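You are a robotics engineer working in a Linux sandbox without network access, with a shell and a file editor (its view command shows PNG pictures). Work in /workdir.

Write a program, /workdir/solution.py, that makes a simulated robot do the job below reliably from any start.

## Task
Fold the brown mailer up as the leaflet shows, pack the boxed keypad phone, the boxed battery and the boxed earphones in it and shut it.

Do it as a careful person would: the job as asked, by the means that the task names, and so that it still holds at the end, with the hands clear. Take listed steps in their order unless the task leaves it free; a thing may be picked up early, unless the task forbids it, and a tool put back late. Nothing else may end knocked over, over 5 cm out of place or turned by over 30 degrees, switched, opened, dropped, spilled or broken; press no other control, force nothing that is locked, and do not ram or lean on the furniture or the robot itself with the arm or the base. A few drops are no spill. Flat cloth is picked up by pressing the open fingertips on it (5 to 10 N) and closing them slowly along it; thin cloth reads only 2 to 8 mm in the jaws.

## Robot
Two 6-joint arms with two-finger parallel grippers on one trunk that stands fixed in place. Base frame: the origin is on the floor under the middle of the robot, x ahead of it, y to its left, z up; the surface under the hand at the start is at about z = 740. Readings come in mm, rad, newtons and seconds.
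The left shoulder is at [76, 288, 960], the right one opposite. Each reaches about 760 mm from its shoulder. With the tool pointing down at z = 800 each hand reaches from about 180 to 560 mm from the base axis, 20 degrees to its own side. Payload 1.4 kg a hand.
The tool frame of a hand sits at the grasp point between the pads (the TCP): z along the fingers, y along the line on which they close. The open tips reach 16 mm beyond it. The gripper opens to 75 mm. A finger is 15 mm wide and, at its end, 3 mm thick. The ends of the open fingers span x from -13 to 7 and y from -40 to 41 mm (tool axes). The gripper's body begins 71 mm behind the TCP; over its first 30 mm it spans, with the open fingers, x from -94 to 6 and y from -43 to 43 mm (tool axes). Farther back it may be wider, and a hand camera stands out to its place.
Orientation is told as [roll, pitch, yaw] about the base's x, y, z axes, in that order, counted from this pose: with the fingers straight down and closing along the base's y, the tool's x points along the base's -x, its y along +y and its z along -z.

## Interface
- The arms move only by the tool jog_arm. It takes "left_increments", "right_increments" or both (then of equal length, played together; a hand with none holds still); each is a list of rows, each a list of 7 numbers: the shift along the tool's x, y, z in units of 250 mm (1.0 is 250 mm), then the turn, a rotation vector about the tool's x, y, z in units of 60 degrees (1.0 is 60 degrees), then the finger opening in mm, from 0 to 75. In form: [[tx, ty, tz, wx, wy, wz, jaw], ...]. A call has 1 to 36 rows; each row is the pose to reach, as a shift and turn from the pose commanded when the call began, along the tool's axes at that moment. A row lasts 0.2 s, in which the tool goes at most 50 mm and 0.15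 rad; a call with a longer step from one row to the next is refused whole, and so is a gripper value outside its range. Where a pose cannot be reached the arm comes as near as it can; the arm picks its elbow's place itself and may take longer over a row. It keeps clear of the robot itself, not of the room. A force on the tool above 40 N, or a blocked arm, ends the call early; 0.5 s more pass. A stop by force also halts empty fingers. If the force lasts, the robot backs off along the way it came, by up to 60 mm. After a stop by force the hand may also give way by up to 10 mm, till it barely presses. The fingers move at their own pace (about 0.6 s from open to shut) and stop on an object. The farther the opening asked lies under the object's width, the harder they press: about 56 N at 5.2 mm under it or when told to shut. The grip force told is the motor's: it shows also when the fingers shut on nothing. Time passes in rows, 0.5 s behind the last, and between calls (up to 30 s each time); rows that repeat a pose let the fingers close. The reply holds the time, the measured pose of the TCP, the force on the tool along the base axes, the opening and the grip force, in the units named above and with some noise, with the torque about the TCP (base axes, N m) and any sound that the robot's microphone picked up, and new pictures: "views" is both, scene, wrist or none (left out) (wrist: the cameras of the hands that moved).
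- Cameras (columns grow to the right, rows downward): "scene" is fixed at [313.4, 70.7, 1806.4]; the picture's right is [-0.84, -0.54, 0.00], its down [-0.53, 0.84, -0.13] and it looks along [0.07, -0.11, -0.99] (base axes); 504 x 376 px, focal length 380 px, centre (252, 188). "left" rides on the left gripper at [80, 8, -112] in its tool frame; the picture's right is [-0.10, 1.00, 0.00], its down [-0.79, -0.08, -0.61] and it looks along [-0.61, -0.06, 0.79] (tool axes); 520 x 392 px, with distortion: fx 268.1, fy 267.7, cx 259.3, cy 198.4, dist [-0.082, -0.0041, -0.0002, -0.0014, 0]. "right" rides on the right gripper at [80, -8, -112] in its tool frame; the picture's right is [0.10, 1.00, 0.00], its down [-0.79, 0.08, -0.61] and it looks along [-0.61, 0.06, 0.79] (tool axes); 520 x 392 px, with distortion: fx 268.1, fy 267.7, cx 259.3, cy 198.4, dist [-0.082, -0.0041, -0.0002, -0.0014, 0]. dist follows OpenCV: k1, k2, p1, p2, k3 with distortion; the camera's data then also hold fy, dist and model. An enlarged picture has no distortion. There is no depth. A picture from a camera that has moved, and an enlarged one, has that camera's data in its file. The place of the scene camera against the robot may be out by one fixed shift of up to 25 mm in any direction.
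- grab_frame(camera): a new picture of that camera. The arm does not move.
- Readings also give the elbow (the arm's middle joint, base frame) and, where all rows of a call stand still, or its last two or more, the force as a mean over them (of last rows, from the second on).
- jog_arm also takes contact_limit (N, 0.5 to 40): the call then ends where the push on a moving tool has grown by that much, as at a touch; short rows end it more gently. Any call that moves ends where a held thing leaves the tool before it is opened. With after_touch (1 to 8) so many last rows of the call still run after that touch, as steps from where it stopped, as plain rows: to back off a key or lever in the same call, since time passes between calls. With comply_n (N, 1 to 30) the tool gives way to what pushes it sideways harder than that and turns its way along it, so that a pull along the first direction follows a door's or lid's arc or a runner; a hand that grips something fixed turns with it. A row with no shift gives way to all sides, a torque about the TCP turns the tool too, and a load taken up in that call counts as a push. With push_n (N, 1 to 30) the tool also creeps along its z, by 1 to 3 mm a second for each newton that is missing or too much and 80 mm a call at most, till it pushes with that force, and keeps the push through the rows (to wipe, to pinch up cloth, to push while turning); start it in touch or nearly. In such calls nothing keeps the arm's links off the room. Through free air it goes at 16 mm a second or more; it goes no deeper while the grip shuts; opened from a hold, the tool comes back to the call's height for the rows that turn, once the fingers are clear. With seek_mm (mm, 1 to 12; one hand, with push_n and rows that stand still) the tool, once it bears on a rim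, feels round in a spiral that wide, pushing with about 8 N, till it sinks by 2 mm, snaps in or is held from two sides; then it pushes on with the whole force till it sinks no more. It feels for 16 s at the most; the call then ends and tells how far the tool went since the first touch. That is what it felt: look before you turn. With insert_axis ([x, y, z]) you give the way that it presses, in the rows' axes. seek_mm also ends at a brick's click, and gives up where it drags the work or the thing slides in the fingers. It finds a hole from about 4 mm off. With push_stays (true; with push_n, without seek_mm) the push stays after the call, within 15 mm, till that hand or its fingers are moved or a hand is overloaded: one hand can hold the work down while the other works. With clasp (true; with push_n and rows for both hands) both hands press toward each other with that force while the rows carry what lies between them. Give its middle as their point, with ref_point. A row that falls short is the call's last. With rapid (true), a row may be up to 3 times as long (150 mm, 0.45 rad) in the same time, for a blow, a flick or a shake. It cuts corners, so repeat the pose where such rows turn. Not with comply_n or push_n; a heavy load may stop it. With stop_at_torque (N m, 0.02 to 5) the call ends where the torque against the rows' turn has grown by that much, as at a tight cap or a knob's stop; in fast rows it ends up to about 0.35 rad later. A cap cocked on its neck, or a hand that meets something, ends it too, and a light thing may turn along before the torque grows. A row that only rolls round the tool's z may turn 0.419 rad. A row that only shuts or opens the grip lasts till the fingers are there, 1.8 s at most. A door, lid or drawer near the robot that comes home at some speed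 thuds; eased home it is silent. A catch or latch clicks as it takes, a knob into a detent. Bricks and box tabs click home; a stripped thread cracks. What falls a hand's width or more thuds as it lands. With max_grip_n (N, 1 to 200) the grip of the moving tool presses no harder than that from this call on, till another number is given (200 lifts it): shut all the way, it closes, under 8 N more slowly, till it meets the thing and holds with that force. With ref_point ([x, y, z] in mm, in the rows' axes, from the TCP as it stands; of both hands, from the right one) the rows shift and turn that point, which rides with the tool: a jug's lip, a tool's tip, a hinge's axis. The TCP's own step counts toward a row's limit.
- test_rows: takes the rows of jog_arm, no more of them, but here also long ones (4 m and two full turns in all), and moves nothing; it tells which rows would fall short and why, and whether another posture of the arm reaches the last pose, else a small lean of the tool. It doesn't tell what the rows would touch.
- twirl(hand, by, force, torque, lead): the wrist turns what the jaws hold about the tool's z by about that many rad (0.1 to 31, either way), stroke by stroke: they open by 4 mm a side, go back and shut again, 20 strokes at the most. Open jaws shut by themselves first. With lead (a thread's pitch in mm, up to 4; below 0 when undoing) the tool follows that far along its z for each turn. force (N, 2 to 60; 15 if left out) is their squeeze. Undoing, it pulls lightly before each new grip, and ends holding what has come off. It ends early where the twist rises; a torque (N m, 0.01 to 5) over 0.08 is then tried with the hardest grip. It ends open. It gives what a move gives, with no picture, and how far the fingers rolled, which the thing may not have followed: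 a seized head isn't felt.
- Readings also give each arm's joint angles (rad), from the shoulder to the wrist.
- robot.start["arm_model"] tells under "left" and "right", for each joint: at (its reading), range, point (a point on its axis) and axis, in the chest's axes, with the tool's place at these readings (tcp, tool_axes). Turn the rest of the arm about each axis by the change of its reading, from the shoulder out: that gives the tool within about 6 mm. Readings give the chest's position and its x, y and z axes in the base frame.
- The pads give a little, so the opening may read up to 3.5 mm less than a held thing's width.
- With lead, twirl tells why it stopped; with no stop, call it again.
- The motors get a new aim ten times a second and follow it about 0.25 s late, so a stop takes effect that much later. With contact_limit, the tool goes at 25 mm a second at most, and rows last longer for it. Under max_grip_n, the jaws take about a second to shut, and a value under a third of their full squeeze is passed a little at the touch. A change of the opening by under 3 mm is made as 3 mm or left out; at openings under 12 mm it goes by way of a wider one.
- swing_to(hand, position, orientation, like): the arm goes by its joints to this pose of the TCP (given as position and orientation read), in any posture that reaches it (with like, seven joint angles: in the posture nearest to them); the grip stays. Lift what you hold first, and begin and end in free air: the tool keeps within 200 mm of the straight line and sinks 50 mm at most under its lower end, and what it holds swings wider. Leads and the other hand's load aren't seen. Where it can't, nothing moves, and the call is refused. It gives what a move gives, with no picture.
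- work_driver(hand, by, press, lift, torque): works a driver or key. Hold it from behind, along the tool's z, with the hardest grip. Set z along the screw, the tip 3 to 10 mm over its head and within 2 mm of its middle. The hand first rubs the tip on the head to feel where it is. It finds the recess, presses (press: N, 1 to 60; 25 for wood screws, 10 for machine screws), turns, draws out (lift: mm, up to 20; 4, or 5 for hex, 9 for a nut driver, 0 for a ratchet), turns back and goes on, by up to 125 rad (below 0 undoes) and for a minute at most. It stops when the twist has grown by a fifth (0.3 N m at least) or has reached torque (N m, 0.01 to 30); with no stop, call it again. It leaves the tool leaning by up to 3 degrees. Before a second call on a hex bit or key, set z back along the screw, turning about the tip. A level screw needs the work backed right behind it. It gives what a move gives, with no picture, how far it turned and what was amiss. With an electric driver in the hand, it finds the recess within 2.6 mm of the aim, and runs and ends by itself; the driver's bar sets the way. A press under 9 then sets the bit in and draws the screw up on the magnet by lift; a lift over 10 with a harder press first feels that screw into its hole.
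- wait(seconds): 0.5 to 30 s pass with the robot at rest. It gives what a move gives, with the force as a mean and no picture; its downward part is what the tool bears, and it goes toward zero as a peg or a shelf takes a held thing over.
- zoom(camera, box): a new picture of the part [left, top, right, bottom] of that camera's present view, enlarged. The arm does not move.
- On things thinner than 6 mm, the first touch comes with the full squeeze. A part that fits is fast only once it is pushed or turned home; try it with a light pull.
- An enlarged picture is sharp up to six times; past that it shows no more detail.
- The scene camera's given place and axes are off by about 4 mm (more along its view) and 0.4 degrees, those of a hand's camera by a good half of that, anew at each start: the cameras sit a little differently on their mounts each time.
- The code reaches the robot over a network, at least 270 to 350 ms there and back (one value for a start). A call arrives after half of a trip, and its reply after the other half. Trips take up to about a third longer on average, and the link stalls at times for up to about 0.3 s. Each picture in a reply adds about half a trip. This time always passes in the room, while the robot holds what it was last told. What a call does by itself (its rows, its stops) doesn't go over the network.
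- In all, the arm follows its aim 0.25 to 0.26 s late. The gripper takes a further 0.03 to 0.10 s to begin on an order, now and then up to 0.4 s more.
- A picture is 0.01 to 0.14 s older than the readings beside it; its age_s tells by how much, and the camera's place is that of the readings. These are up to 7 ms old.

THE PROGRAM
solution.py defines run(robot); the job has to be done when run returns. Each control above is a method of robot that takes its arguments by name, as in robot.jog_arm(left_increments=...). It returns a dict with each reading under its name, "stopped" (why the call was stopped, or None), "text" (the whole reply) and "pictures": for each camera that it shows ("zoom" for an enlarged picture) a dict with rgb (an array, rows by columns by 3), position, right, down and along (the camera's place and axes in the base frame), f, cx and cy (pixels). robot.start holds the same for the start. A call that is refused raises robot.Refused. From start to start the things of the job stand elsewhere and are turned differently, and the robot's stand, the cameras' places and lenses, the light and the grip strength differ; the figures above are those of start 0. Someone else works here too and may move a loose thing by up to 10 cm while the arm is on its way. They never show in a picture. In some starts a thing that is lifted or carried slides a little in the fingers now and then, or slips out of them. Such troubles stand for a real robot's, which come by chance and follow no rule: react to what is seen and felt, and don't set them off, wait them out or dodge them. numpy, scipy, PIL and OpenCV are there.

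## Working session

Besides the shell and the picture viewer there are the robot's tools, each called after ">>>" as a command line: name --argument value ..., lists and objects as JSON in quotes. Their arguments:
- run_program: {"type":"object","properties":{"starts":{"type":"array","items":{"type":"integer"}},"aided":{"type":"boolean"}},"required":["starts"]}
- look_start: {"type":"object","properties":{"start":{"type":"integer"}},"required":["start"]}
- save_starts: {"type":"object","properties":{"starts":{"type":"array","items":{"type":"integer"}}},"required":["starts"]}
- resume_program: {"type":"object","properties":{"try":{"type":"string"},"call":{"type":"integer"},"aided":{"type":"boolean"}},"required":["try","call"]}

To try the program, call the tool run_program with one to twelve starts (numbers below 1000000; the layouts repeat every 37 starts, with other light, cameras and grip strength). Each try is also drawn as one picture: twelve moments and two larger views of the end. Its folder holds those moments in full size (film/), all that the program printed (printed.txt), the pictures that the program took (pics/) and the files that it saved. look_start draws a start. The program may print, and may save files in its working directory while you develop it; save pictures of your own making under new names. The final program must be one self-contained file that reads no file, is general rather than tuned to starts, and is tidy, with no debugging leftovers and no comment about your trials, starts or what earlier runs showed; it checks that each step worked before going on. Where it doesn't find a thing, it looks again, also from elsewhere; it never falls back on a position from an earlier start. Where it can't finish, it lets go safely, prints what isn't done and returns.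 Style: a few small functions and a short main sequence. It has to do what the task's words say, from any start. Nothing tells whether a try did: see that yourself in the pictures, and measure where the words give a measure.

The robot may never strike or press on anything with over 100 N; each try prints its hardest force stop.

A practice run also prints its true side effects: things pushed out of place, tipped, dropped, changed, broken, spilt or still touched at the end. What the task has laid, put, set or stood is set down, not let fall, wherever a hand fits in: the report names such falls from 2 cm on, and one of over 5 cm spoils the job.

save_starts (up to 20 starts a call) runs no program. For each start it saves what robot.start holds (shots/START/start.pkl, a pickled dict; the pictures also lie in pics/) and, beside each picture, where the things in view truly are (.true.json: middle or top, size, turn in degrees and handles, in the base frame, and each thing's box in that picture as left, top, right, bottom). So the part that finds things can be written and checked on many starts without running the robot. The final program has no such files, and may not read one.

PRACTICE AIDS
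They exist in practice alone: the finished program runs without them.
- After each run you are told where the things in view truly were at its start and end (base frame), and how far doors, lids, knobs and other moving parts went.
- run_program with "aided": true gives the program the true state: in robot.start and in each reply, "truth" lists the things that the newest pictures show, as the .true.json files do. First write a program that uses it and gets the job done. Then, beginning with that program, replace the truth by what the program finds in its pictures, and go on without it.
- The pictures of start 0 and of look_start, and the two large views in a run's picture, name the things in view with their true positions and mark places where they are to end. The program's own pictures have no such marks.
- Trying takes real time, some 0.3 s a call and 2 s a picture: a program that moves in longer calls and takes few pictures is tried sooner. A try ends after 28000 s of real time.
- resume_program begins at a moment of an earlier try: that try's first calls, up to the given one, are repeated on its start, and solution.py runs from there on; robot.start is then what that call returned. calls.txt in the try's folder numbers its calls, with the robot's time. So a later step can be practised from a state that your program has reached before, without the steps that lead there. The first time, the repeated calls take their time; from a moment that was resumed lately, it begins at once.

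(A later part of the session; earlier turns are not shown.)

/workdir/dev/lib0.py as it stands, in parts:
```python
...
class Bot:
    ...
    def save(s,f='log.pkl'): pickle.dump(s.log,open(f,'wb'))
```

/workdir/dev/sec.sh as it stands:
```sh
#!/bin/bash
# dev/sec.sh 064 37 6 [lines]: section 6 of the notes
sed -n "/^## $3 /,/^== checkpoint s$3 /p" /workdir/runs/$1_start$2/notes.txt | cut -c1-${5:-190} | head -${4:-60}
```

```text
truly, parts that move: brown mailer left front ear turns from 90 (shut) to 0 (open) degrees: -0 at the start, -0 to -0 on the way, 0 at the end; brown mailer left wall top turns from 90 (shut) to 0 (open) degrees: 0 at the start, -0.1 to 3.9 on the way, 1 at the end; brown mailer left inner wall turns from 90 (shut) to 0 (open) degrees: 0 at the start, 0 to 1 on the way, 1 at the end; brown mailer left outer wall turns from 90 (shut) to 0 (open) degrees: -0 at the start, -5.7 to 0.2 on the way, 0.1 at the end; brown mailer right front ear turns from 90 (shut) to 0 (open) degrees: -0 at the start, -0 to 1.3 on the way, 1.1 at the end; brown mailer front wall turns from 90 (shut) to 0 (open) degrees: 0 at the start, 0 to 0.1 on the way, 0.1 at the end; brown mailer left back ear turns from 90 (shut) to 0 (open) degrees: 0 at the start, -31.7 to 32.4 on the way, -13.8 at the end; brown mailer right outer wall turns from 90 (shut) to 0 (open) degrees: -0 at the start, -0 to 1.3 on the way, 0 at the end
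Trouble: the mailer is not where it was
Trouble: the mailer is not to be found
Trouble: the mailer is not to be found
Trouble: the mailer is not to be found
Trouble: the mailer is not to be found
Trouble: the mailer is not to be found
Trouble: the mailer is not to be found
Not done: raising the back wall, raising the front wall, folding the left ears, folding the right ears, folding the left wall, folding the right wall, packing the phone, packing the battery, packing the earphones, folding the tuck flap, folding the left wing, folding the right wing, shutting the lid

start 311: the program ran to its end; ended at 1354 s after 663 calls; force stops 0; side effects: none; picture: runs/072_start311/film.png
truly, at the start (base frame, mm): brown mailer middle [433.0, -40.0, 741.0], turned 125.0 degrees; boxed keypad phone middle [298.0, 322.0, 749.0], turned -100.0 degrees; brown mailer inside top [430.0, -43.0, 743.0], turned 125.0 degrees; boxed battery middle [301.0, -325.0, 748.0], turned 114.0 degrees; boxed earphones middle [445.0, -323.0, 748.0], turned 171.0 degrees; brown mailer right inner wall middle [318.0, 123.0, 741.0], turned to 0.0 degrees (shut 90.0, open 0.0); brown mailer right wall top middle [338.0, 95.0, 741.0], turned to 0.0 degrees (shut 90.0, open 0.0); brown mailer right outer wall middle [358.0, 66.0, 741.0], turned to -0.0 degrees (shut 90.0, open 0.0); brown mailer right back ear middle [290.0, 7.0, 741.0], turned to 0.0 degrees (shut 90.0, open 0.0); brown mailer right front ear middle [436.0, 110.0, 741.0], turned to -0.0 degrees (shut 90.0, open 0.0); brown mailer right lid wing middle [222.0, -54.0, 741.0], turned to 0.0 degrees (shut 90.0, open 0.0); brown mailer lid middle [286.0, -144.0, 741.0], turned to -0.0 degrees (shut 90.0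, open 0.0); brown mailer back wall middle [359.0, -92.0, 741.0], turned to -0.0 degrees (shut 90.0, open 0.0); brown mailer tuck flap middle [217.0, -193.0, 741.0], turned to -0.0 degrees (shut 90.0, open 0.0); brown mailer front wall middle [507.0, 12.0, 741.0], turned to 0.0 degrees (shut 90.0, open 0.0); brown mailer left lid wing middle [349.0, -234.0, 741.0], turned to 0.0 degrees (shut 90.0, open 0.0)
truly, at the end (base frame, mm): brown mailer middle [392.0, 10.0, 741.0], turned -87.0 degrees; brown mailer inside top [396.0, 10.0, 743.0], turned -87.0 degrees; boxed battery middle [387.0, 37.0, 770.0], turned -176.0 degrees; boxed earphones middle [395.0, -25.0, 770.0], turned -175.0 degrees; brown mailer left wall top middle [387.0, 105.0, 804.0], turned to 92.3 degrees (shut 90.0, open 0.0); brown mailer right wall top middle [398.0, -85.0, 805.0], turned to 89.4 degrees (shut 90.0, open 0.0); brown mailer left outer wall middle [387.0, 108.0, 773.0], turned to 89.6 degrees (shut 90.0, open 0.0); brown mailer left front ear middle [354.0, 103.0, 772.0], turned to 89.5 degrees (shut 90.0, open 0.0); brown mailer right outer wall middle [398.0, -88.0, 773.0], turned to 89.6 degrees (shut 90.0, open 0.0); brown mailer right front ear middle [365.0, -87.0, 772.0], turned to 89.5 degrees (shut 90.0, open 0.0); brown mailer left lid wing middle [388.0, 97.0, 779.0], turned to 89.0 degrees (shut 90.0, open 0.0); brown mailer left inner wall middle [387.0, 101.0, 773.0], turned to 87.0 degrees (shut 90.0, open 0.0); brown mailer right lid wing middle [398.0, -77.0, 779.0], turned to 89.0 degrees (shut 90.0, open 0.0); brown mailer right inner wall middle [398.0, -81.0, 774.0], turned to 90.0 degrees (shut 90.0, open 0.0); brown mailer left back ear middle [419.0,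 107.0, 771.0], turned to 89.5 degrees (shut 90.0, open 0.0); brown mailer right back ear middle [430.0, -83.0, 771.0], turned to 89.5 degrees (shut 90.0, open 0.0)
truly, parts that move: brown mailer right inner wall turns from 90 (shut) to 0 (open) degrees: 0 at the start, 0 to 110.4 on the way, 90 at the end; brown mailer right wall top turns from 90 (shut) to 0 (open) degrees: 0 at the start, -0.4 to 99.2 on the way, 89.4 at the end; brown mailer right outer wall turns from 90 (shut) to 0 (open) degrees: -0 at the start, -0.5 to 90.4 on the way, 89.6 at the end; brown mailer right back ear turns from 90 (shut) to 0 (open) degrees: 0 at the start, -38 to 162 on the way, 89.5 at the end; brown mailer right front ear turns from 90 (shut) to 0 (open) degrees: -0 at the start, -71.4 to 154.1 on the way, 89.5 at the end; brown mailer right lid wing turns from 90 (shut) to 0 (open) degrees: 0 at the start, -3.4 to 164.4 on the way, 89 at the end; brown mailer lid turns from 90 (shut) to 0 (open) degrees: -0 at the start, -4.6 to 91.2 on the way, 91.2 at the end; brown mailer back wall turns from 90 (shut) to 0 (open) degrees: -0 at the start, -0 to 151.3 on the way, 91.1 at the end
The mailer is packed and shut.
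```

```bash
cd /workdir; ls runs/072_start306 runs/072_start306/pics | head -100 | tr '\n' ' '; echo; ls runs/072_start310/pics | tr '\n' ' '; echo; tail -75 runs/072_start306/calls.txt | cut -c1-150
```

```text
runs/072_start306: calls.txt film film.png pics printed.txt solution.py  runs/072_start306/pics: 000_left.json 000_left.png 000_right.json 000_right.png 000_scene.json 000_scene.png 002_zoom.json 002_zoom.png 003_left.json 003_left.png 003_right.json 003_right.png 005_left.json 005_left.png 005_right.json 005_right.png 006_left.json 006_left.png 006_right.json 006_right.png 007_left.json 007_left.png 007_right.json 007_right.png 009_left.json 009_left.png 009_right.json 009_right.png 010_left.json 010_left.png 010_right.json 010_right.png 012_left.json 012_left.png 012_right.json 012_right.png 013_zoom.json 013_zoom.png 016_scene.json 016_scene.png 017_left.json 017_left.png 017_right.json 017_right.png 018_zoom.json 018_zoom.png 019_left.json 019_left.png 019_right.json 019_right.png 021_zoom.json 021_zoom.png 022_zoom.json 022_zoom.png 023_left.json 023_left.png 023_right.json 023_right.png 024_zoom.json 024_zoom.png 026_left.json 026_left.png 037_zoom.json 037_zoom.png 043_zoom.json 043_zoom.png 044_left.json 044_left.png 044_right.json 044_right.png 049_left.json 049_left.png 049_right.json 049_right.png 059_left.json 059_left.png 078_left.json 078_left.png 082_left.json 082_left.png 082_right.json 082_right.png 103_left.json 103_left.png 149_zoom.json 149_zoom.png 150_left.json 150_left.png 150_right.json 150_right.png 154_left.json 
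000_left.json 000_left.png 000_right.json 000_right.png 000_scene.json 000_scene.png 002_zoom.json 002_zoom.png 003_left.json 003_left.png 003_right.json 003_right.png 005_left.json 005_left.png 005_right.json 005_right.png 006_left.json 006_left.png 006_right.json 006_right.png 008_left.json 008_left.png 008_right.json 008_right.png 009_left.json 009_left.png 009_right.json 009_right.png 011_left.json 011_left.png 011_right.json 011_right.png 012_left.json 012_left.png 012_right.json 012_right.png 014_zoom.json 014_zoom.png 017_scene.json 017_scene.png 018_left.json 018_left.png 018_right.json 018_right.png 019_zoom.json 019_zoom.png 020_zoom.json 020_zoom.png 021_left.json 021_left.png 021_right.json 021_right.png 023_zoom.json 023_zoom.png 024_left.json 024_left.png 024_right.json 024_right.png 025_zoom.json 025_zoom.png 027_left.json 027_left.png 041_left.json 041_left.png 041_right.json 041_right.png 042_zoom.json 042_zoom.png 045_right.json 045_right.png 056_zoom.json 056_zoom.png 062_zoom.json 062_zoom.png 063_left.json 063_left.png 063_right.json 063_right.png 073_left.json 073_left.png 091_left.json 091_left.png 095_left.json 095_left.png 095_right.json 095_right.png 116_left.json 116_left.png 150_left.json 150_left.png 162_zoom.json 162_zoom.png 173_zoom.json 173_zoom.png 184_zoom.json 184_zoom.png 195_zoom.json 195_zoom.png 206_zoom.json 206_zoom.png 217_zoom.json 217_zoom.png 
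133 284.9 s jog_arm
134 286.9 s jog_arm
135 288.8 s jog_arm
136 290.4 s jog_arm
137 292.7 s jog_arm
138 294.8 s jog_arm
139 296.8 s jog_arm
140 299.1 s jog_arm
141 300.9 s jog_arm
142 301.9 s jog_arm
143 302.2 s zoom
144 304.6 s jog_arm
145 307.0 s jog_arm
146 308.9 s jog_arm
147 310.6 s jog_arm
148 312.7 s jog_arm
149 314.8 s jog_arm
150 316.6 s jog_arm
151 318.2 s jog_arm
152 320.3 s jog_arm
153 321.4 s jog_arm
154 321.7 s zoom
155 324.1 s jog_arm
156 326.5 s jog_arm
157 328.3 s jog_arm
158 329.9 s jog_arm
159 331.9 s jog_arm
160 334.0 s jog_arm
161 335.8 s jog_arm
162 337.5 s jog_arm
163 339.6 s jog_arm
164 340.7 s jog_arm
165 341.0 s zoom
166 343.6 s jog_arm
167 346.0 s jog_arm
168 347.8 s jog_arm
169 349.2 s jog_arm
170 351.5 s jog_arm
171 353.5 s jog_arm
172 355.4 s jog_arm
173 356.9 s jog_arm
174 359.1 s jog_arm
175 360.1 s jog_arm
176 360.4 s zoom
177 362.8 s jog_arm
178 365.1 s jog_arm
179 367.0 s jog_arm
180 368.7 s jog_arm
181 370.8 s jog_arm
182 372.8 s jog_arm
183 374.7 s jog_arm
184 376.3 s jog_arm
185 378.4 s jog_arm
186 379.5 s jog_arm
187 379.8 s zoom
188 382.2 s jog_arm
189 384.5 s jog_arm
190 386.4 s jog_arm
191 388.1 s jog_arm
192 390.2 s jog_arm
193 392.2 s jog_arm
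194 394.0 s jog_arm
195 395.7 s jog_arm
196 397.8 s jog_arm
197 398.8 s jog_arm
198 399.1 s zoom
199 401.8 s jog_arm
200 404.1 s jog_arm
201 406.0 s jog_arm
202 407.4 s jog_arm
203 409.7 s jog_arm
204 411.8 s jog_arm
205 413.6 s jog_arm
206 415.2 s jog_arm
207 417.4 s jog_arm
```

View /workdir/runs/072_start306/film.png

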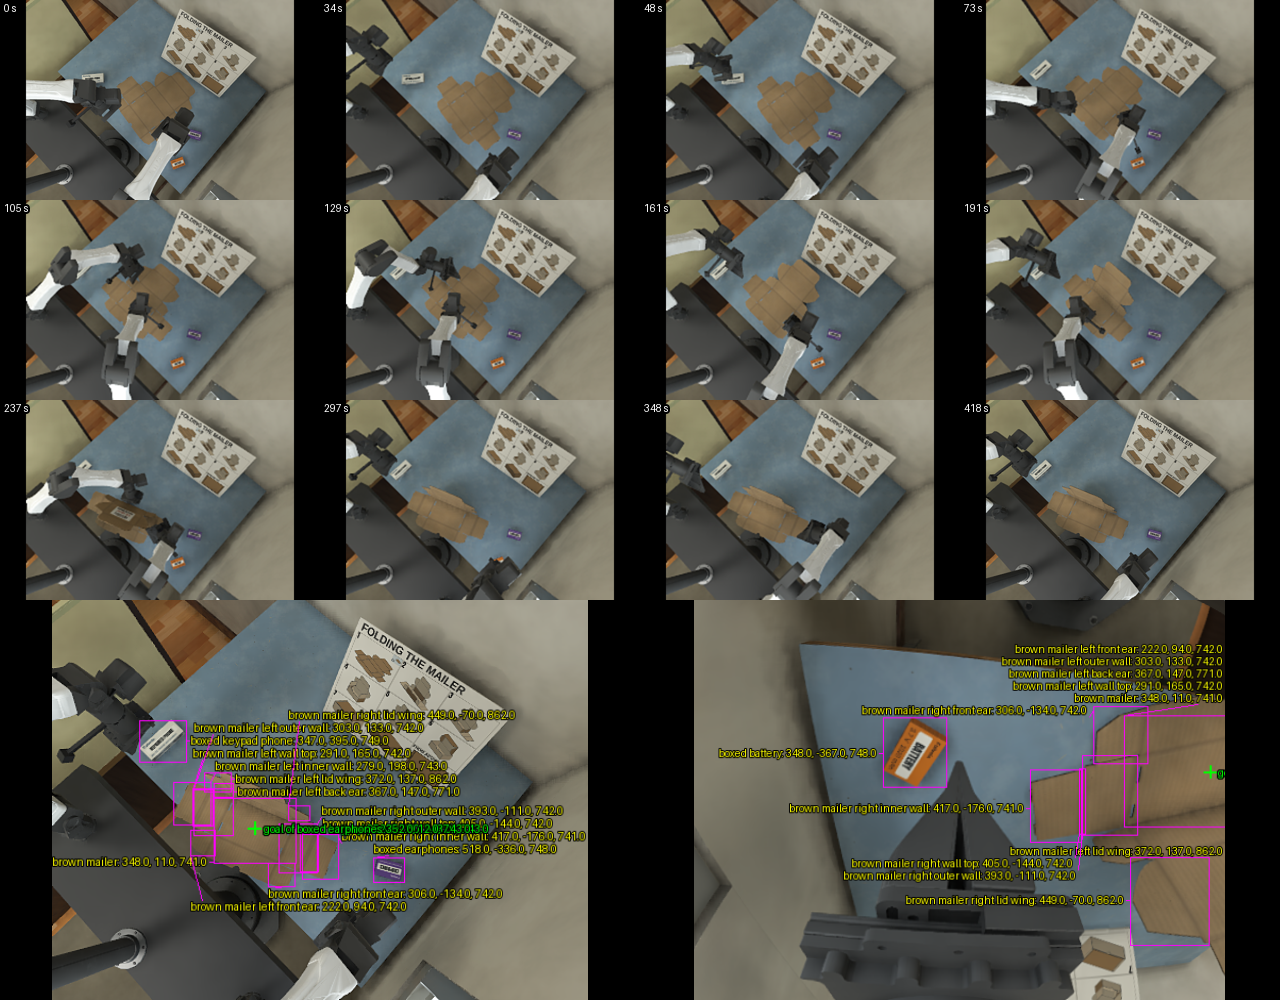

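View /workdir/runs/072_start310/film.png

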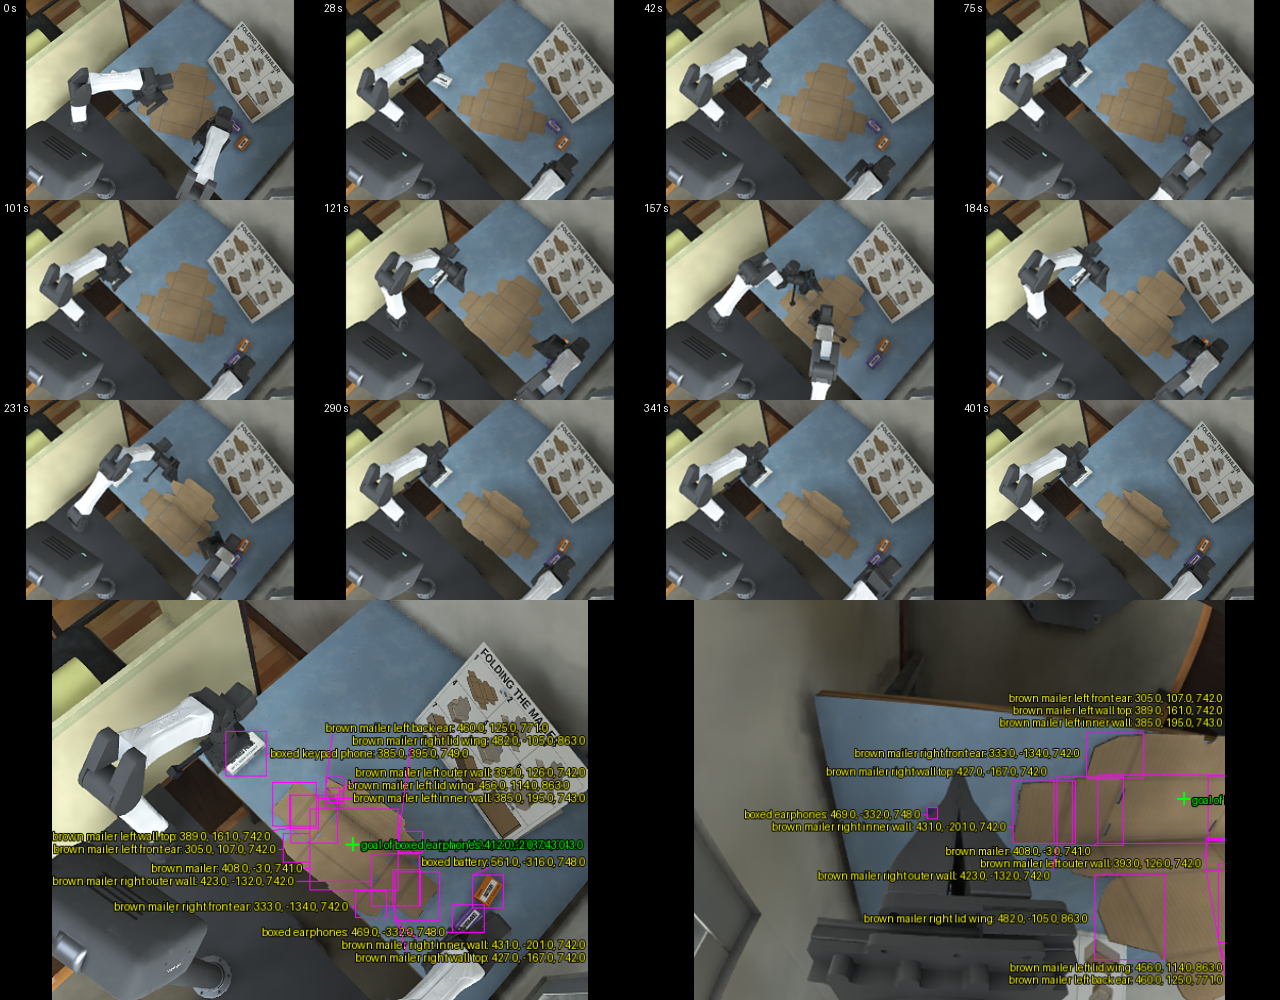

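```bash
cd /workdir; python - <<'E'
from PIL import Image
import glob
fs=['runs/072_start310/pics/116_left.png','runs/072_start310/pics/150_left.png','runs/072_start310/pics/162_zoom.png','runs/072_start306/pics/103_left.png','runs/072_start306/pics/149_zoom.png','runs/072_start306/pics/150_left.png','runs/072_start306/pics/150_right.png','runs/072_start306/pics/154_left.png']
fs+=sorted(glob.glob('runs/072_start306/film/*'))[8:9]
W=Image.new('RGB',(520*3,392*3))
for i,f in enumerate(fs): W.paste(Image.open(f).convert('RGB').resize((520,392)),(i%3*520,i//3*392))
W.save('dev/a.png'); print(fs)
E
ls runs/072_start306/pics | grep png | tail -22 | tr '\n' ' '; echo; sed -n 95,145p runs/072_start306/calls.txt | tr '\n' ';' | sed 's/ s jog_arm//g'; cat runs/072_start310/pics/150_left.json
```

```text
['runs/072_start310/pics/116_left.png', 'runs/072_start310/pics/150_left.png', 'runs/072_start310/pics/162_zoom.png', 'runs/072_start306/pics/103_left.png', 'runs/072_start306/pics/149_zoom.png', 'runs/072_start306/pics/150_left.png', 'runs/072_start306/pics/150_right.png', 'runs/072_start306/pics/154_left.png', 'runs/072_start306/film/08_237s.png']
150_left.png 150_right.png 154_left.png 154_right.png 175_zoom.png 176_left.png 176_right.png 187_zoom.png 188_left.png 188_right.png 199_zoom.png 200_left.png 200_right.png 211_zoom.png 212_left.png 212_right.png 223_zoom.png 224_left.png 224_right.png 235_zoom.png 236_left.png 236_right.png 
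95 216.8;96 218.1;97 219.4;98 220.6;99 221.8;100 223.3;101 224.5;102 225.7;103 227.2;104 228.2;105 229.2;106 230.3;107 232.0;108 233.4;109 235.6;110 236.8;111 239.2;112 241.3;113 243.4;114 246.5;115 249.7;116 251.5;117 253.0;118 256.3;119 257.3;120 257.6 s zoom;121 261.0;122 265.8;123 266.9;124 270.1;125 272.5;126 273.6;127 274.6;128 275.6;129 277.7;130 279.7;131 281.4;132 283.8;133 284.9;134 286.9;135 288.8;136 290.4;137 292.7;138 294.8;139 296.8;140 299.1;141 300.9;142 301.9;143 302.2 s zoom;144 304.6;145 307.0;{"position": [266.7, 214.0, 1003.7], "right": [-0.3357, 0.6831, -0.6486], "down": [0.4651, 0.719, 0.5165], "along": [0.8191, -0.1283, -0.559], "f": 268.1, "cx": 259.3, "cy": 198.4, "fy": 267.7, "dist": [-0.082, -0.0041, -0.0002, -0.0014, 0], "model": "radial", "age_s": 0.053}
```

View /workdir/dev/a.png

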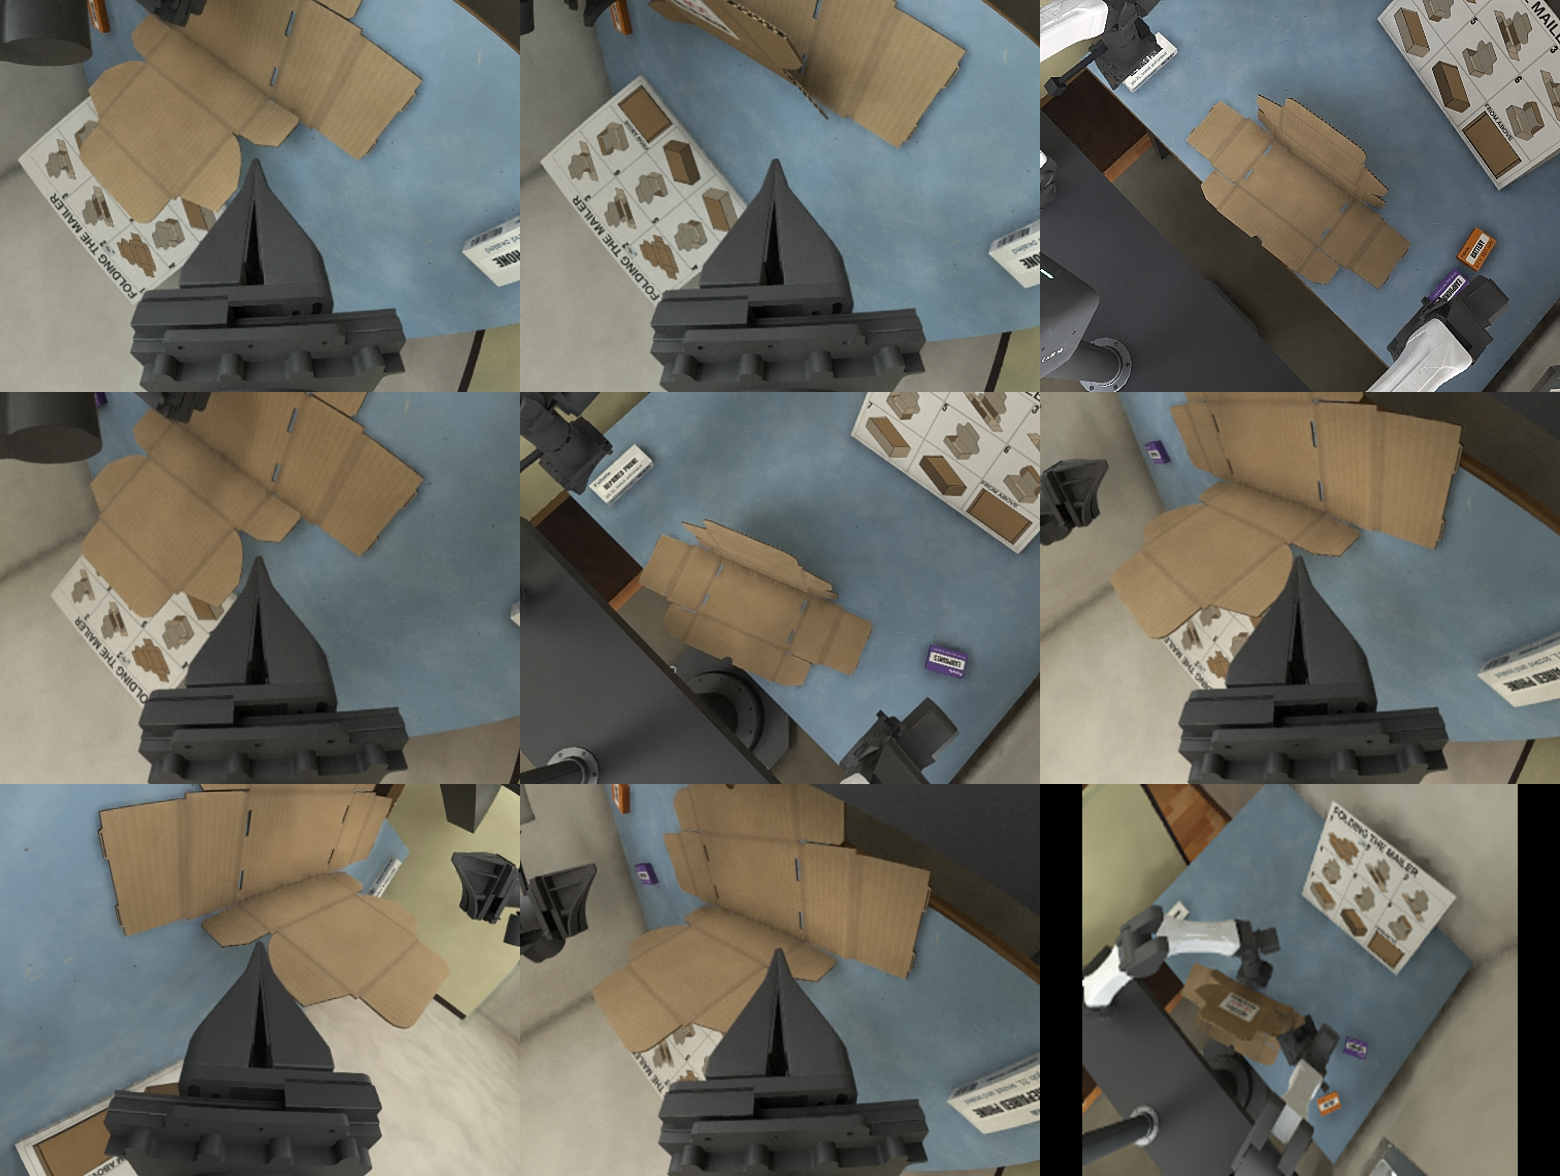

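```bash
cd /workdir; for s in 90 207 200 210 205; do echo "=== $s"; dev/sec.sh 071 $s 2 100 210 | tail -n 22 | grep -v "^==\|real"; done; sed -n 1,200p dev/replay.py | head -40
```

```text
=== 90
81  see 104 (366.9 3.7) 3.7 /(378 5) 4 bac=25.3/26.4 beL=12.6/14.3
84  see 407 (367.3 4.0) 3.9 /(378 5) 4 bac=25.8/None
90 55 l(141 108 94) F(0.3 -2.0 1.7) r(-32 24 3) F(2.4 -0.1 -15.5) M(379 5) h4 t0 wL=10.3 beL=14.3 bac=50.8 lid=2.8 tuc=-1.1
93 75 l(103 107 120) F(-1.0 -1.0 1.0) r(-32 24 4) F(3.1 -0.3 -14.3)  bac=68.2 lid=5.6
96 95 l(53 108 127) F(-1.7 -0.6 -0.6) r(-32 24 4) F(2.8 -0.2 -10.4)  wL=7.1 bac=91.2
100 122 l(-1 107 111) F(-2.1 -0.8 -1.7) r(-30 24 6) F(3.0 -0.4 -9.8) M(379 5) h4 t1 wL=10.3 bac=115.4 beL=13.4 lid=9.5 oL=-4.9 rL=3.6
102  see 152 (368.1 2.2) 3.2 /(379 5) 4 bac=54.4/54.4 beL=10.6/12.8 beR=-1.1/0.5
107 75 l(97 107 119) F(-1.8 0.5 -0.2) r(-3 190 3) F(0.8 -2.5 -14.9) w65.8 g0 M(379 5) h4 t2 wL=3.1 lid=0.8 oL=0 bac=74
110 95 l(56 108 127) F(-1.1 -0.4 -0.6) r(-3 190 3) F(0.8 -2.5 -14.9) w65.8 g0 M(379 5) h4 t0 oR=-0 lid=2
114 122 l(-3 108 110) F(-1.4 -0.3 -1.1) r(-3 190 3) F(0.7 -2.4 -14.8) w65.8 g0 M(379 5) h4 t1 wL=5 beL=8.6 oL=-3.4 lid=5.2 rL=1.8
118 132 l(5 66 73) F(-1.5 -0.6 -2.2) r(-3 189 3) F(0.7 -2.4 -14.7) w65.8 g0 M(379 5) h4 t0 wL=1.5 beL=2.9 lid=3.6 bac=128.4 oL=-1.5 wR=-3
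124 142 l(17 34 40) F(-1.7 -3.8 -8.3) r(-3 189 3) F(0.8 -2.4 -14.8) w65.8 g0 M(378 5) h4 t0 bac=140.8 lid=1.4 beL=-9.2 beR=-8.9 oL=0 wR=-0.1
128 155 l(20 26 29) F(-5.4 -1.7 -10.2) r(-3 189 3) F(0.8 -2.4 -14.8) w65.8 g0  bac=145.1 beL=-19.9 beR=-19.2
132 170 l(16 27 22) F(-4.8 -3.3 -21.5) r(-3 189 3) F(0.7 -2.4 -14.7) w65.8 g0  bac=151.2 beL=-37.4 beR=-37.4
134  see 66 (361.2 3.4) 4.0 /(374 6) 5 bac=24.0/None beL=39.2/-18.7 beR=-47.0/-18.8
141 55 l(142 108 96) F(0.3 -0.9 0.6) r(-34 26 3) F(2.8 -0.2 -16.1) M(374 6) h5 t0 beL=-18.7 bac=89.4 beR=-18.7
144 75 l(101 107 119) F(0.3 0.0 -0.2) r(-34 25 4) F(3.5 -0.3 -15.2)  
147 95 l(55 109 125) F(-0.5 -1.1 -0.6) r(-34 25 4) F(5.0 -0.7 -13.4)  bac=93.4
151 122 l(-3 108 109) F(-0.6 -0.0 -0.3) r(-32 25 5) F(3.6 -0.4 -9.9) M(375 6) h5 t0 bac=121.8 wR=1.4
153  see 141 (363.9 3.5) 4.6 /(375 6) 5 bac=90.1/89.4 beL=-21.1/None beR=-47.0/-18.7
=== 207
101  see 101 (394.8 -11.4) 1.4 /(396 -6) 2 bac=25.3/25.7 beL=13.4/14.8
104  see 400 (395.0 -11.3) 1.6 /(396 -6) 2 bac=25.4/None
110 55 l(142 108 92) F(3.8 -4.6 5.0) r(-38 24 3) F(3.6 0.0 -16.9) M(398 -7) h1 t0 wL=11.8 beL=14.7 bac=49.6 lid=2.7
113 75 l(102 107 121) F(0.3 -2.3 2.4) r(-38 24 4) F(5.6 -0.4 -17.1) M(398 -7) h1 t2 wL=10.4 fro=2.1 bac=66.7 lid=5.3
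116 95 l(54 107 127) F(-1.6 -0.3 0.6) r(-38 24 4) F(6.9 -0.6 -13.8) M(398 -7) h1 t0 wL=7.1 bac=91.5
120 122 l(-2 108 111) F(-1.4 -1.3 -0.7) r(-38 24 6) F(8.5 -0.8 -12.4) M(398 -7) h1 t1 wL=9.9 bac=117 feR=1.2 lid=8.8 oR=1.3 oL=-5.6 rL=4
122  see 146 (396.0 -13.0) 0.2 /(398 -7) 1 bac=55.1/55.4 beL=10.8/13.0 beR=-2.3/-0.3
127 75 l(98 107 118) F(0.1 -0.8 0.9) r(-9 190 3) F(1.4 -3.2 -16.3) w65.4 g0 M(398 -7) h1 t2 wL=3.3 lid=0.8 oL=0 bac=73.4 rL=1.2
130 95 l(54 108 127) F(0.0 -0.8 0.7) r(-9 190 3) F(1.4 -3.2 -16.3) w65.4 g0 M(398 -7) h1 t0 oR=-0 lid=2
134 122 l(-2 108 109) F(-1.1 -1.1 -0.5) r(-9 190 3) F(1.4 -3.1 -16.2) w65.4 g0 M(398 -7) h1 t1 wL=5.4 oR=1.3 oL=-5.7 rL=2.6 lid=5 iL=1.7
138 132 l(1 68 72) F(-0.8 -1.2 -1.2) r(-9 190 3) F(1.3 -3.1 -16.1) w65.4 g0  wL=1.5 beL=3.7 oL=-2.5 bac=131.5
142 142 l(24 28 39) F(-1.6 -3.4 -6.5) r(-9 190 3) F(1.4 -3.1 -16.2) w65.4 g0 M(398 -7) h1 t0 bac=138.3 lid=1.5 beL=-6.7 beR=-6.7 oL=0
146 155 l(22 26 29) F(-6.4 -1.7 -10.2) r(-9 190 3) F(1.4 -3.1 -16.1) w65.4 g0 M(397 -7) h1 t0 bac=144.5 beL=-18.7 beR=-18
150 170 l(17 28 23) F(-5.6 -3.4 -21.0) r(-9 190 3) F(1.3 -3.0 -15.9) w65.4 g0  bac=150.8 beL=-35.9 beR=-35.9
152  see 67 (386.4 -12.6) 2.4 /(389 -7) 4 bac=27.7/None beL=40.0/-17.6 beR=-50.0/-17.6
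158 55 l(141 107 95) F(3.5 -2.9 3.6) r(-39 24 3) F(4.1 -0.0 -17.8) M(389 -7) h3 t0 beL=-17.5 bac=89 beR=-17.6
161 75 l(101 108 121) F(2.0 -1.7 1.0) r(-40 23 3) F(5.8 -0.2 -17.1)  
164 95 l(55 108 124) F(0.5 -1.0 0.6) r(-39 24 4) F(7.3 -0.4 -14.3) M(389 -7) h4 t0 bac=93.4
168 122 l(-2 109 111) F(0.0 -1.5 -0.1) r(-38 24 5) F(9.1 -1.0 -12.6)  bac=120.6 wR=1.4
170  see 151 (387.8 -13.2) 2.9 /(389 -7) 4 bac=89.5/89.0 beL=-20.1/None beR=-18.7/-17.6
=== 200
89  see 478 (398.5 -0.3) -1.0 /(399 -1) -1 bac=-0.1/None
96  see 187 (399.5 0.1) -1.0 /(399 -1) -1 beL=5.6/6.0
103  see 184 (400.6 0.2) -1.0 /(400 -1) -1 beL=11.4/12.1
107 3 l(106 96 5) F(1.4 -5.1 2.3) w74.9 g0 M(400 -1) h-1 t0 beL=29.3 bac=1.8 lid=-2.1
122 pried l(86 91 43) F(-4.3 -4.6 3.7) w74.9 g0 M(402 -2) h-2 t0 beL=24.3 bac=60.6 lid=-0.1
124  see 119 (401.9 -1.6) -2.4 /(402 -2) -2 bac=24.2/24.3 beL=13.1/14.1
127  see 421 (401.3 -0.8) -2.3 /(402 -2) -2 bac=24.1/None
136 55 l(143 109 93) F(-1.6 -0.2 0.5) r(-33 25 4) F(2.5 0.0 -16.3) M(404 -3) h-3 t0 wL=11.5 beL=14 bac=49 lid=3.2 tuc=-1.2
139 75 l(103 106 123) F(-0.3 -1.0 0.8) r(-34 25 4) F(2.7 0.1 -14.5)  wL=9 bac=69.2 lid=5.7
142 95 l(53 108 125) F(-0.9 -0.3 -0.8) r(-33 24 4) F(3.1 0.2 -12.0)  wL=8 bac=92.2
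146 122 l(-3 109 110) F(-1.0 -0.6 -1.8) r(-30 23 6) F(2.7 0.2 -10.3) M(404 -3) h-3 t1 wL=10.1 bac=117.7 beL=13 lid=8.5 oR=1.3 oL=-5.3 rL=3.8
148  see 140 (402.8 -2.6) -3.6 /(404 -3) -3 bac=55.2/55.8 beL=10.2/12.2 beR=-2.2/-0.3
154 75 l(99 109 117) F(-0.3 -0.1 0.1) r(-2 189 2) F(0.3 -1.9 -14.7) w65.7 g0  wL=3.6 lid=1 oL=0 bac=72.7
157 95 l(57 107 128) F(0.2 -0.0 -0.6) r(-2 189 2) F(0.3 -1.9 -14.7) w65.7 g0 M(404 -3) h-3 t0 
161 122 l(-4 109 110) F(-0.1 -0.9 -1.8) r(-2 189 2) F(0.4 -1.9 -14.8) w65.7 g0 M(404 -3) h-3 t1 wL=6.1 beL=7.7 oL=-3 rL=1.8 lid=5
165 132 l(4 66 72) F(-0.0 0.5 -1.4) r(-2 189 2) F(0.4 -1.9 -14.8) w65.7 g0 M(404 -3) h-3 t0 wL=2.1 beL=3.1 lid=4 oL=-1.9 bac=130.5
170 142 l(22 29 38) F(-0.2 -3.1 -7.5) r(-2 189 2) F(0.4 -1.9 -14.8) w65.7 g0  bac=139.9 lid=1.3 beL=-9.5 beR=-9 oL=0.1
174 155 l(21 24 29) F(-4.5 0.0 -10.3) r(-2 189 2) F(0.4 -1.9 -15.0) w65.7 g0  bac=145.8 beL=-21.7 beR=-21.2
178 170 l(16 26 21) F(-4.1 -0.4 -21.2) r(-2 189 2) F(0.3 -1.8 -14.7) w65.7 g0  bac=152.5 beL=-42.1 beR=-42
180  see 154 (399.1 -1.1) -2.3 /(400 -1) -2 bac=90.2/None beL=-23.8/-22.1 beR=-50.1/-22.1
=== 210
## 2 raising the back wall
119  see 385 (438.6 -161.4) 5.7 /(444 -158) 6 bac=-0.1/None
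126  see 188 (440.7 -161.7) 5.8 /(444 -158) 6 beR=12.0/12.7
130 3 r(110 94 9) F(1.1 -3.7 3.5) w75.0 g0 M(445 -158) h6 t0 beR=30.8 bac=6.1
144 pried r(84 90 44) F(-4.7 -3.5 6.7) w75.0 g0 M(444 -158) h6 t0 beR=24.4 bac=57.2
146  see 103 (441.2 -159.8) 6.5 /(445 -158) 6 bac=23.0/23.6 beR=14.0/15.1
149  see 274 (440.0 -160.2) 6.1 /(445 -158) 6 bac=22.8/None
156 55 l(141 108 93) F(-0.8 -1.0 1.3) r(-34 24 2) F(2.1 -0.3 -15.2) M(446 -159) h5 t0 wL=13.1 bac=48.6 lid=3.4 beR=15
159 75 l(103 108 118) F(-2.0 -0.5 0.9) r(-34 24 3) F(3.2 -0.2 -14.8) M(447 -159) h5 t0 wL=11.9 bac=67.8 lid=5.3
162 95 l(52 107 129) F(-1.8 0.2 -0.5) r(-34 26 4) F(4.2 -0.2 -12.5) M(446 -159) h5 t0 wL=10.1 bac=92.1
166 122 l(-3 108 110) F(-2.2 -0.7 -1.9) r(-30 25 8) F(4.5 -0.5 -11.3) M(449 -158) h7 t2 wL=12.1 bac=114.8 lid=9.2 oR=-5 beR=14
168  see 98 (447.8 -162.4) 7.5 /(449 -158) 7 bac=55.9/54.1 beL=-2.5/0.2 beR=15.2/13.2
174 75 l(97 106 119) F(-1.2 0.5 -0.5) r(-2 190 3) F(1.0 -3.0 -16.1) w65.7 g0 M(449 -158) h7 t1 wL=5.7 oR=1.2 feR=1.1 lid=0.9 bac=72
177 95 l(56 109 128) F(-0.7 -0.8 0.0) r(-2 190 3) F(1.0 -3.0 -16.1) w65.7 g0 M(449 -158) h7 t0 oR=-0 lid=2
181 122 l(-2 107 110) F(-1.3 -0.5 -1.3) r(-2 190 3) F(1.0 -3.0 -16.1) w65.7 g0 M(449 -158) h7 t1 iR=1.7 rR=2.2 oR=-5.2 oL=1.2 lid=4.9
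185 132 l(-0 69 71) F(-1.3 -0.2 -2.0) r(-2 190 3) F(1.0 -3.0 -16.2) w65.7 g0  wL=4.1 beL=-1.2 beR=7.2 bac=129.7
189 142 l(23 26 37) F(-2.3 -0.3 -3.6) r(-2 190 3) F(0.9 -3.0 -16.2) w65.7 g0 M(449 -158) h7 t0 iR=0.2 rR=-0.2 bac=136.1 lid=1.2 oR=-0 beR=-1.7 beL=-2.5 oL=0
193 155 l(5 42 18) F(-3.6 -1.5 -3.9) r(-4 186 3) F(0.9 -2.6 -16.2) w65.7 g0 M(419 -162) h15 t0 bac=134.7
197 170 l(-16 37 3) F(-3.3 -0.8 -0.8) r(-5 184 3) F(0.8 -2.3 -16.3) w65.4 g0 M(390 -175) h24 t0 bac=125.6 oR=-1.6 beR=3.5 beL=-1.2 lid=3 wR=8.5
199  see 74 (393.5 -191.3) 23.6 /(390 -175) 24 bac=107.1/125.7 beL=4.0/-1.2 beR=16.1/3.7
=== 205
## 2 raising the back wall
49  see 507 (400.4 15.2) 5.7 /(402 16) 6 bac=0.0/None
56  see 197 (401.6 15.9) 5.6 /(402 15) 5 beL=12.1/13.2
60 3 l(110 93 9) F(0.7 -3.7 3.4) w75.1 g1 M(404 15) h4 t0 beL=31.5 bac=6.6
68 pried l(84 91 46) F(-4.6 -4.5 4.9) w75.1 g2  beL=23.2 bac=63.1
70  see 111 (402.7 14.5) 4.2 /(404 15) 4 bac=24.6/25.0 beL=13.9/15.4
73  see 421 (402.9 14.8) 4.4 /(404 15) 4 bac=24.7/None
79 55 l(142 109 94) F(0.9 -2.2 2.1) r(-33 25 3) F(2.4 -0.2 -15.9) M(405 15) h4 t0 wL=10.2 beL=15.4 bac=49.2 lid=3.1
82 75 l(102 108 118) F(-1.2 -1.7 0.8) r(-33 25 4) F(2.6 -0.1 -13.5)  bac=67.1 lid=5.7
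85 95 l(53 108 129) F(-0.4 -1.7 -0.7) r(-33 25 4) F(3.2 -0.3 -11.7)  wL=6.7 bac=89.9
89 122 l(-3 108 111) F(-2.6 -0.7 -2.0) r(-33 25 6) F(5.1 -0.8 -10.8) M(405 15) h4 t1 wL=10 bac=115.9 lid=8.8 feR=1.3 oR=1.4 oL=-5.6 rL=4
91  see 152 (403.3 13.6) 4.0 /(405 15) 4 bac=54.9/54.6 beL=11.9/13.8 beR=-1.1/-0.3
96 75 l(97 107 118) F(-1.4 -0.1 -0.1) r(-4 191 3) F(1.0 -2.9 -16.0) w66.0 g0  wL=3.2 lid=0.9 oL=-0 bac=73.2
99 95 l(55 108 127) F(-0.6 -0.3 -0.3) r(-4 191 3) F(1.0 -2.9 -16.0) w66.0 g0 M(405 15) h4 t0 lid=2
103 122 l(-3 107 110) F(-1.4 -0.1 -0.8) r(-4 191 3) F(1.0 -2.9 -16.0) w66.0 g0 M(405 15) h4 t1 wL=5.3 beL=9 oL=-3.6 lid=5.2 rL=1.8
107 132 l(1 67 71) F(-0.9 -0.4 -2.0) r(-4 191 3) F(1.0 -2.9 -16.0) w66.0 g0 M(405 15) h4 t0 wL=1.4 beL=3.3 oL=-2 bac=130.7
111 142 l(20 32 38) F(-1.1 -3.5 -7.4) r(-4 191 3) F(0.9 -2.9 -15.8) w66.0 g0  bac=139.4 lid=1.6 beL=-6.4 beR=-6.6 oL=0
115 155 l(19 28 29) F(-5.0 -2.3 -11.3) r(-4 191 3) F(0.9 -2.9 -15.8) w66.0 g0  bac=145.3 beL=-20.3 beR=-19.6
119 170 l(17 27 23) F(-4.1 -4.0 -21.7) r(-4 191 3) F(0.9 -2.9 -15.8) w66.0 g0  bac=151.3 beL=-38 beR=-38
121  see 165 (400.3 14.5) 4.9 /(402 16) 5 bac=89.0/None beL=-20.1/-18.5 beR=-19.4/-18.5
# python dev/replay.py 069:61 STEP from to [sides] [panels] : rerun a step of solution_069 on the logged replies, printing aims and forces
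import sys,os,pickle,glob,tempfile
run,start=sys.argv[1].split(':'); step=int(sys.argv[2]); a,b=map(int,sys.argv[3:5]); sides=sys.argv[5]; panels=sys.argv[6:]
d='/workdir/runs/%s_start%s'%(run,start); L={r['n']:r for r in pickle.load(open(d+'/log.pkl','rb'))}
os.chdir(tempfile.mkdtemp()); exec(open('/workdir/dev/solution_%s.py'%run).read())
n0=pickle.load(open(d+'/ck_s%d.pkl'%(step-1),'rb'))['n']
def get(n):
    f=d+'/p%04d.pkl'%n
    return pickle.load(open(f,'rb')) if os.path.exists(f) else L[n]
class R:
    Refused=Exception; n=n0; start=[L[k] for k in sorted(L) if k<=n0 and 'left_position' in L[k]][-1]
    def __getattr__(s,k):
        def call(**kw):
            s.n+=1
            if s.n>b+1: raise SystemExit
            return get(s.n)
        return call
job=begin(R(),('%s_start%s/'%(run,start),'s%d'%(step-1))) if 0 else None
import glob as _g; _gg=_g.glob; _g.glob=lambda p:[d+'/ck_s%d.pkl'%(step-1)]
job=begin(R(),('x','y')); _g.glob=_gg
_m=Arms.move
def mv(self,ways,*x,**k):
    r=_m(self,ways,*x,**k); n=G['spy'].n; box=job.box
    if a<=n<=b:
        T={short(k):v for k,v in true_angles(G['spy'].last).items()}; P=true_pose(G['spy'].last); W=yaw(-box.heading)
        print(n,*['%s aim%s f%s tip%s F%s w%.0f |'%(c,fmt(box.local(s,self[s].aim.point)),fmt(W@np.array(self[s].aim.force,float)*[1,s,1],1),fmt(box.local(s,self[s].tip())),fmt(W@self[s].force()*[1,s,1],1),self[s].width) for c in sides for s in [{'l':1,'r':-1}[c]]],*['%s=%s'%(p,T.get(p)) for p in panels],'M%s %d t%d'%(fmt(P[0][:2]),P[1],P[2]) if P else '')
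    return r
Arms.move=mv
try: achieve(job,*STEPS[step][1:])
except SystemExit: pass
```

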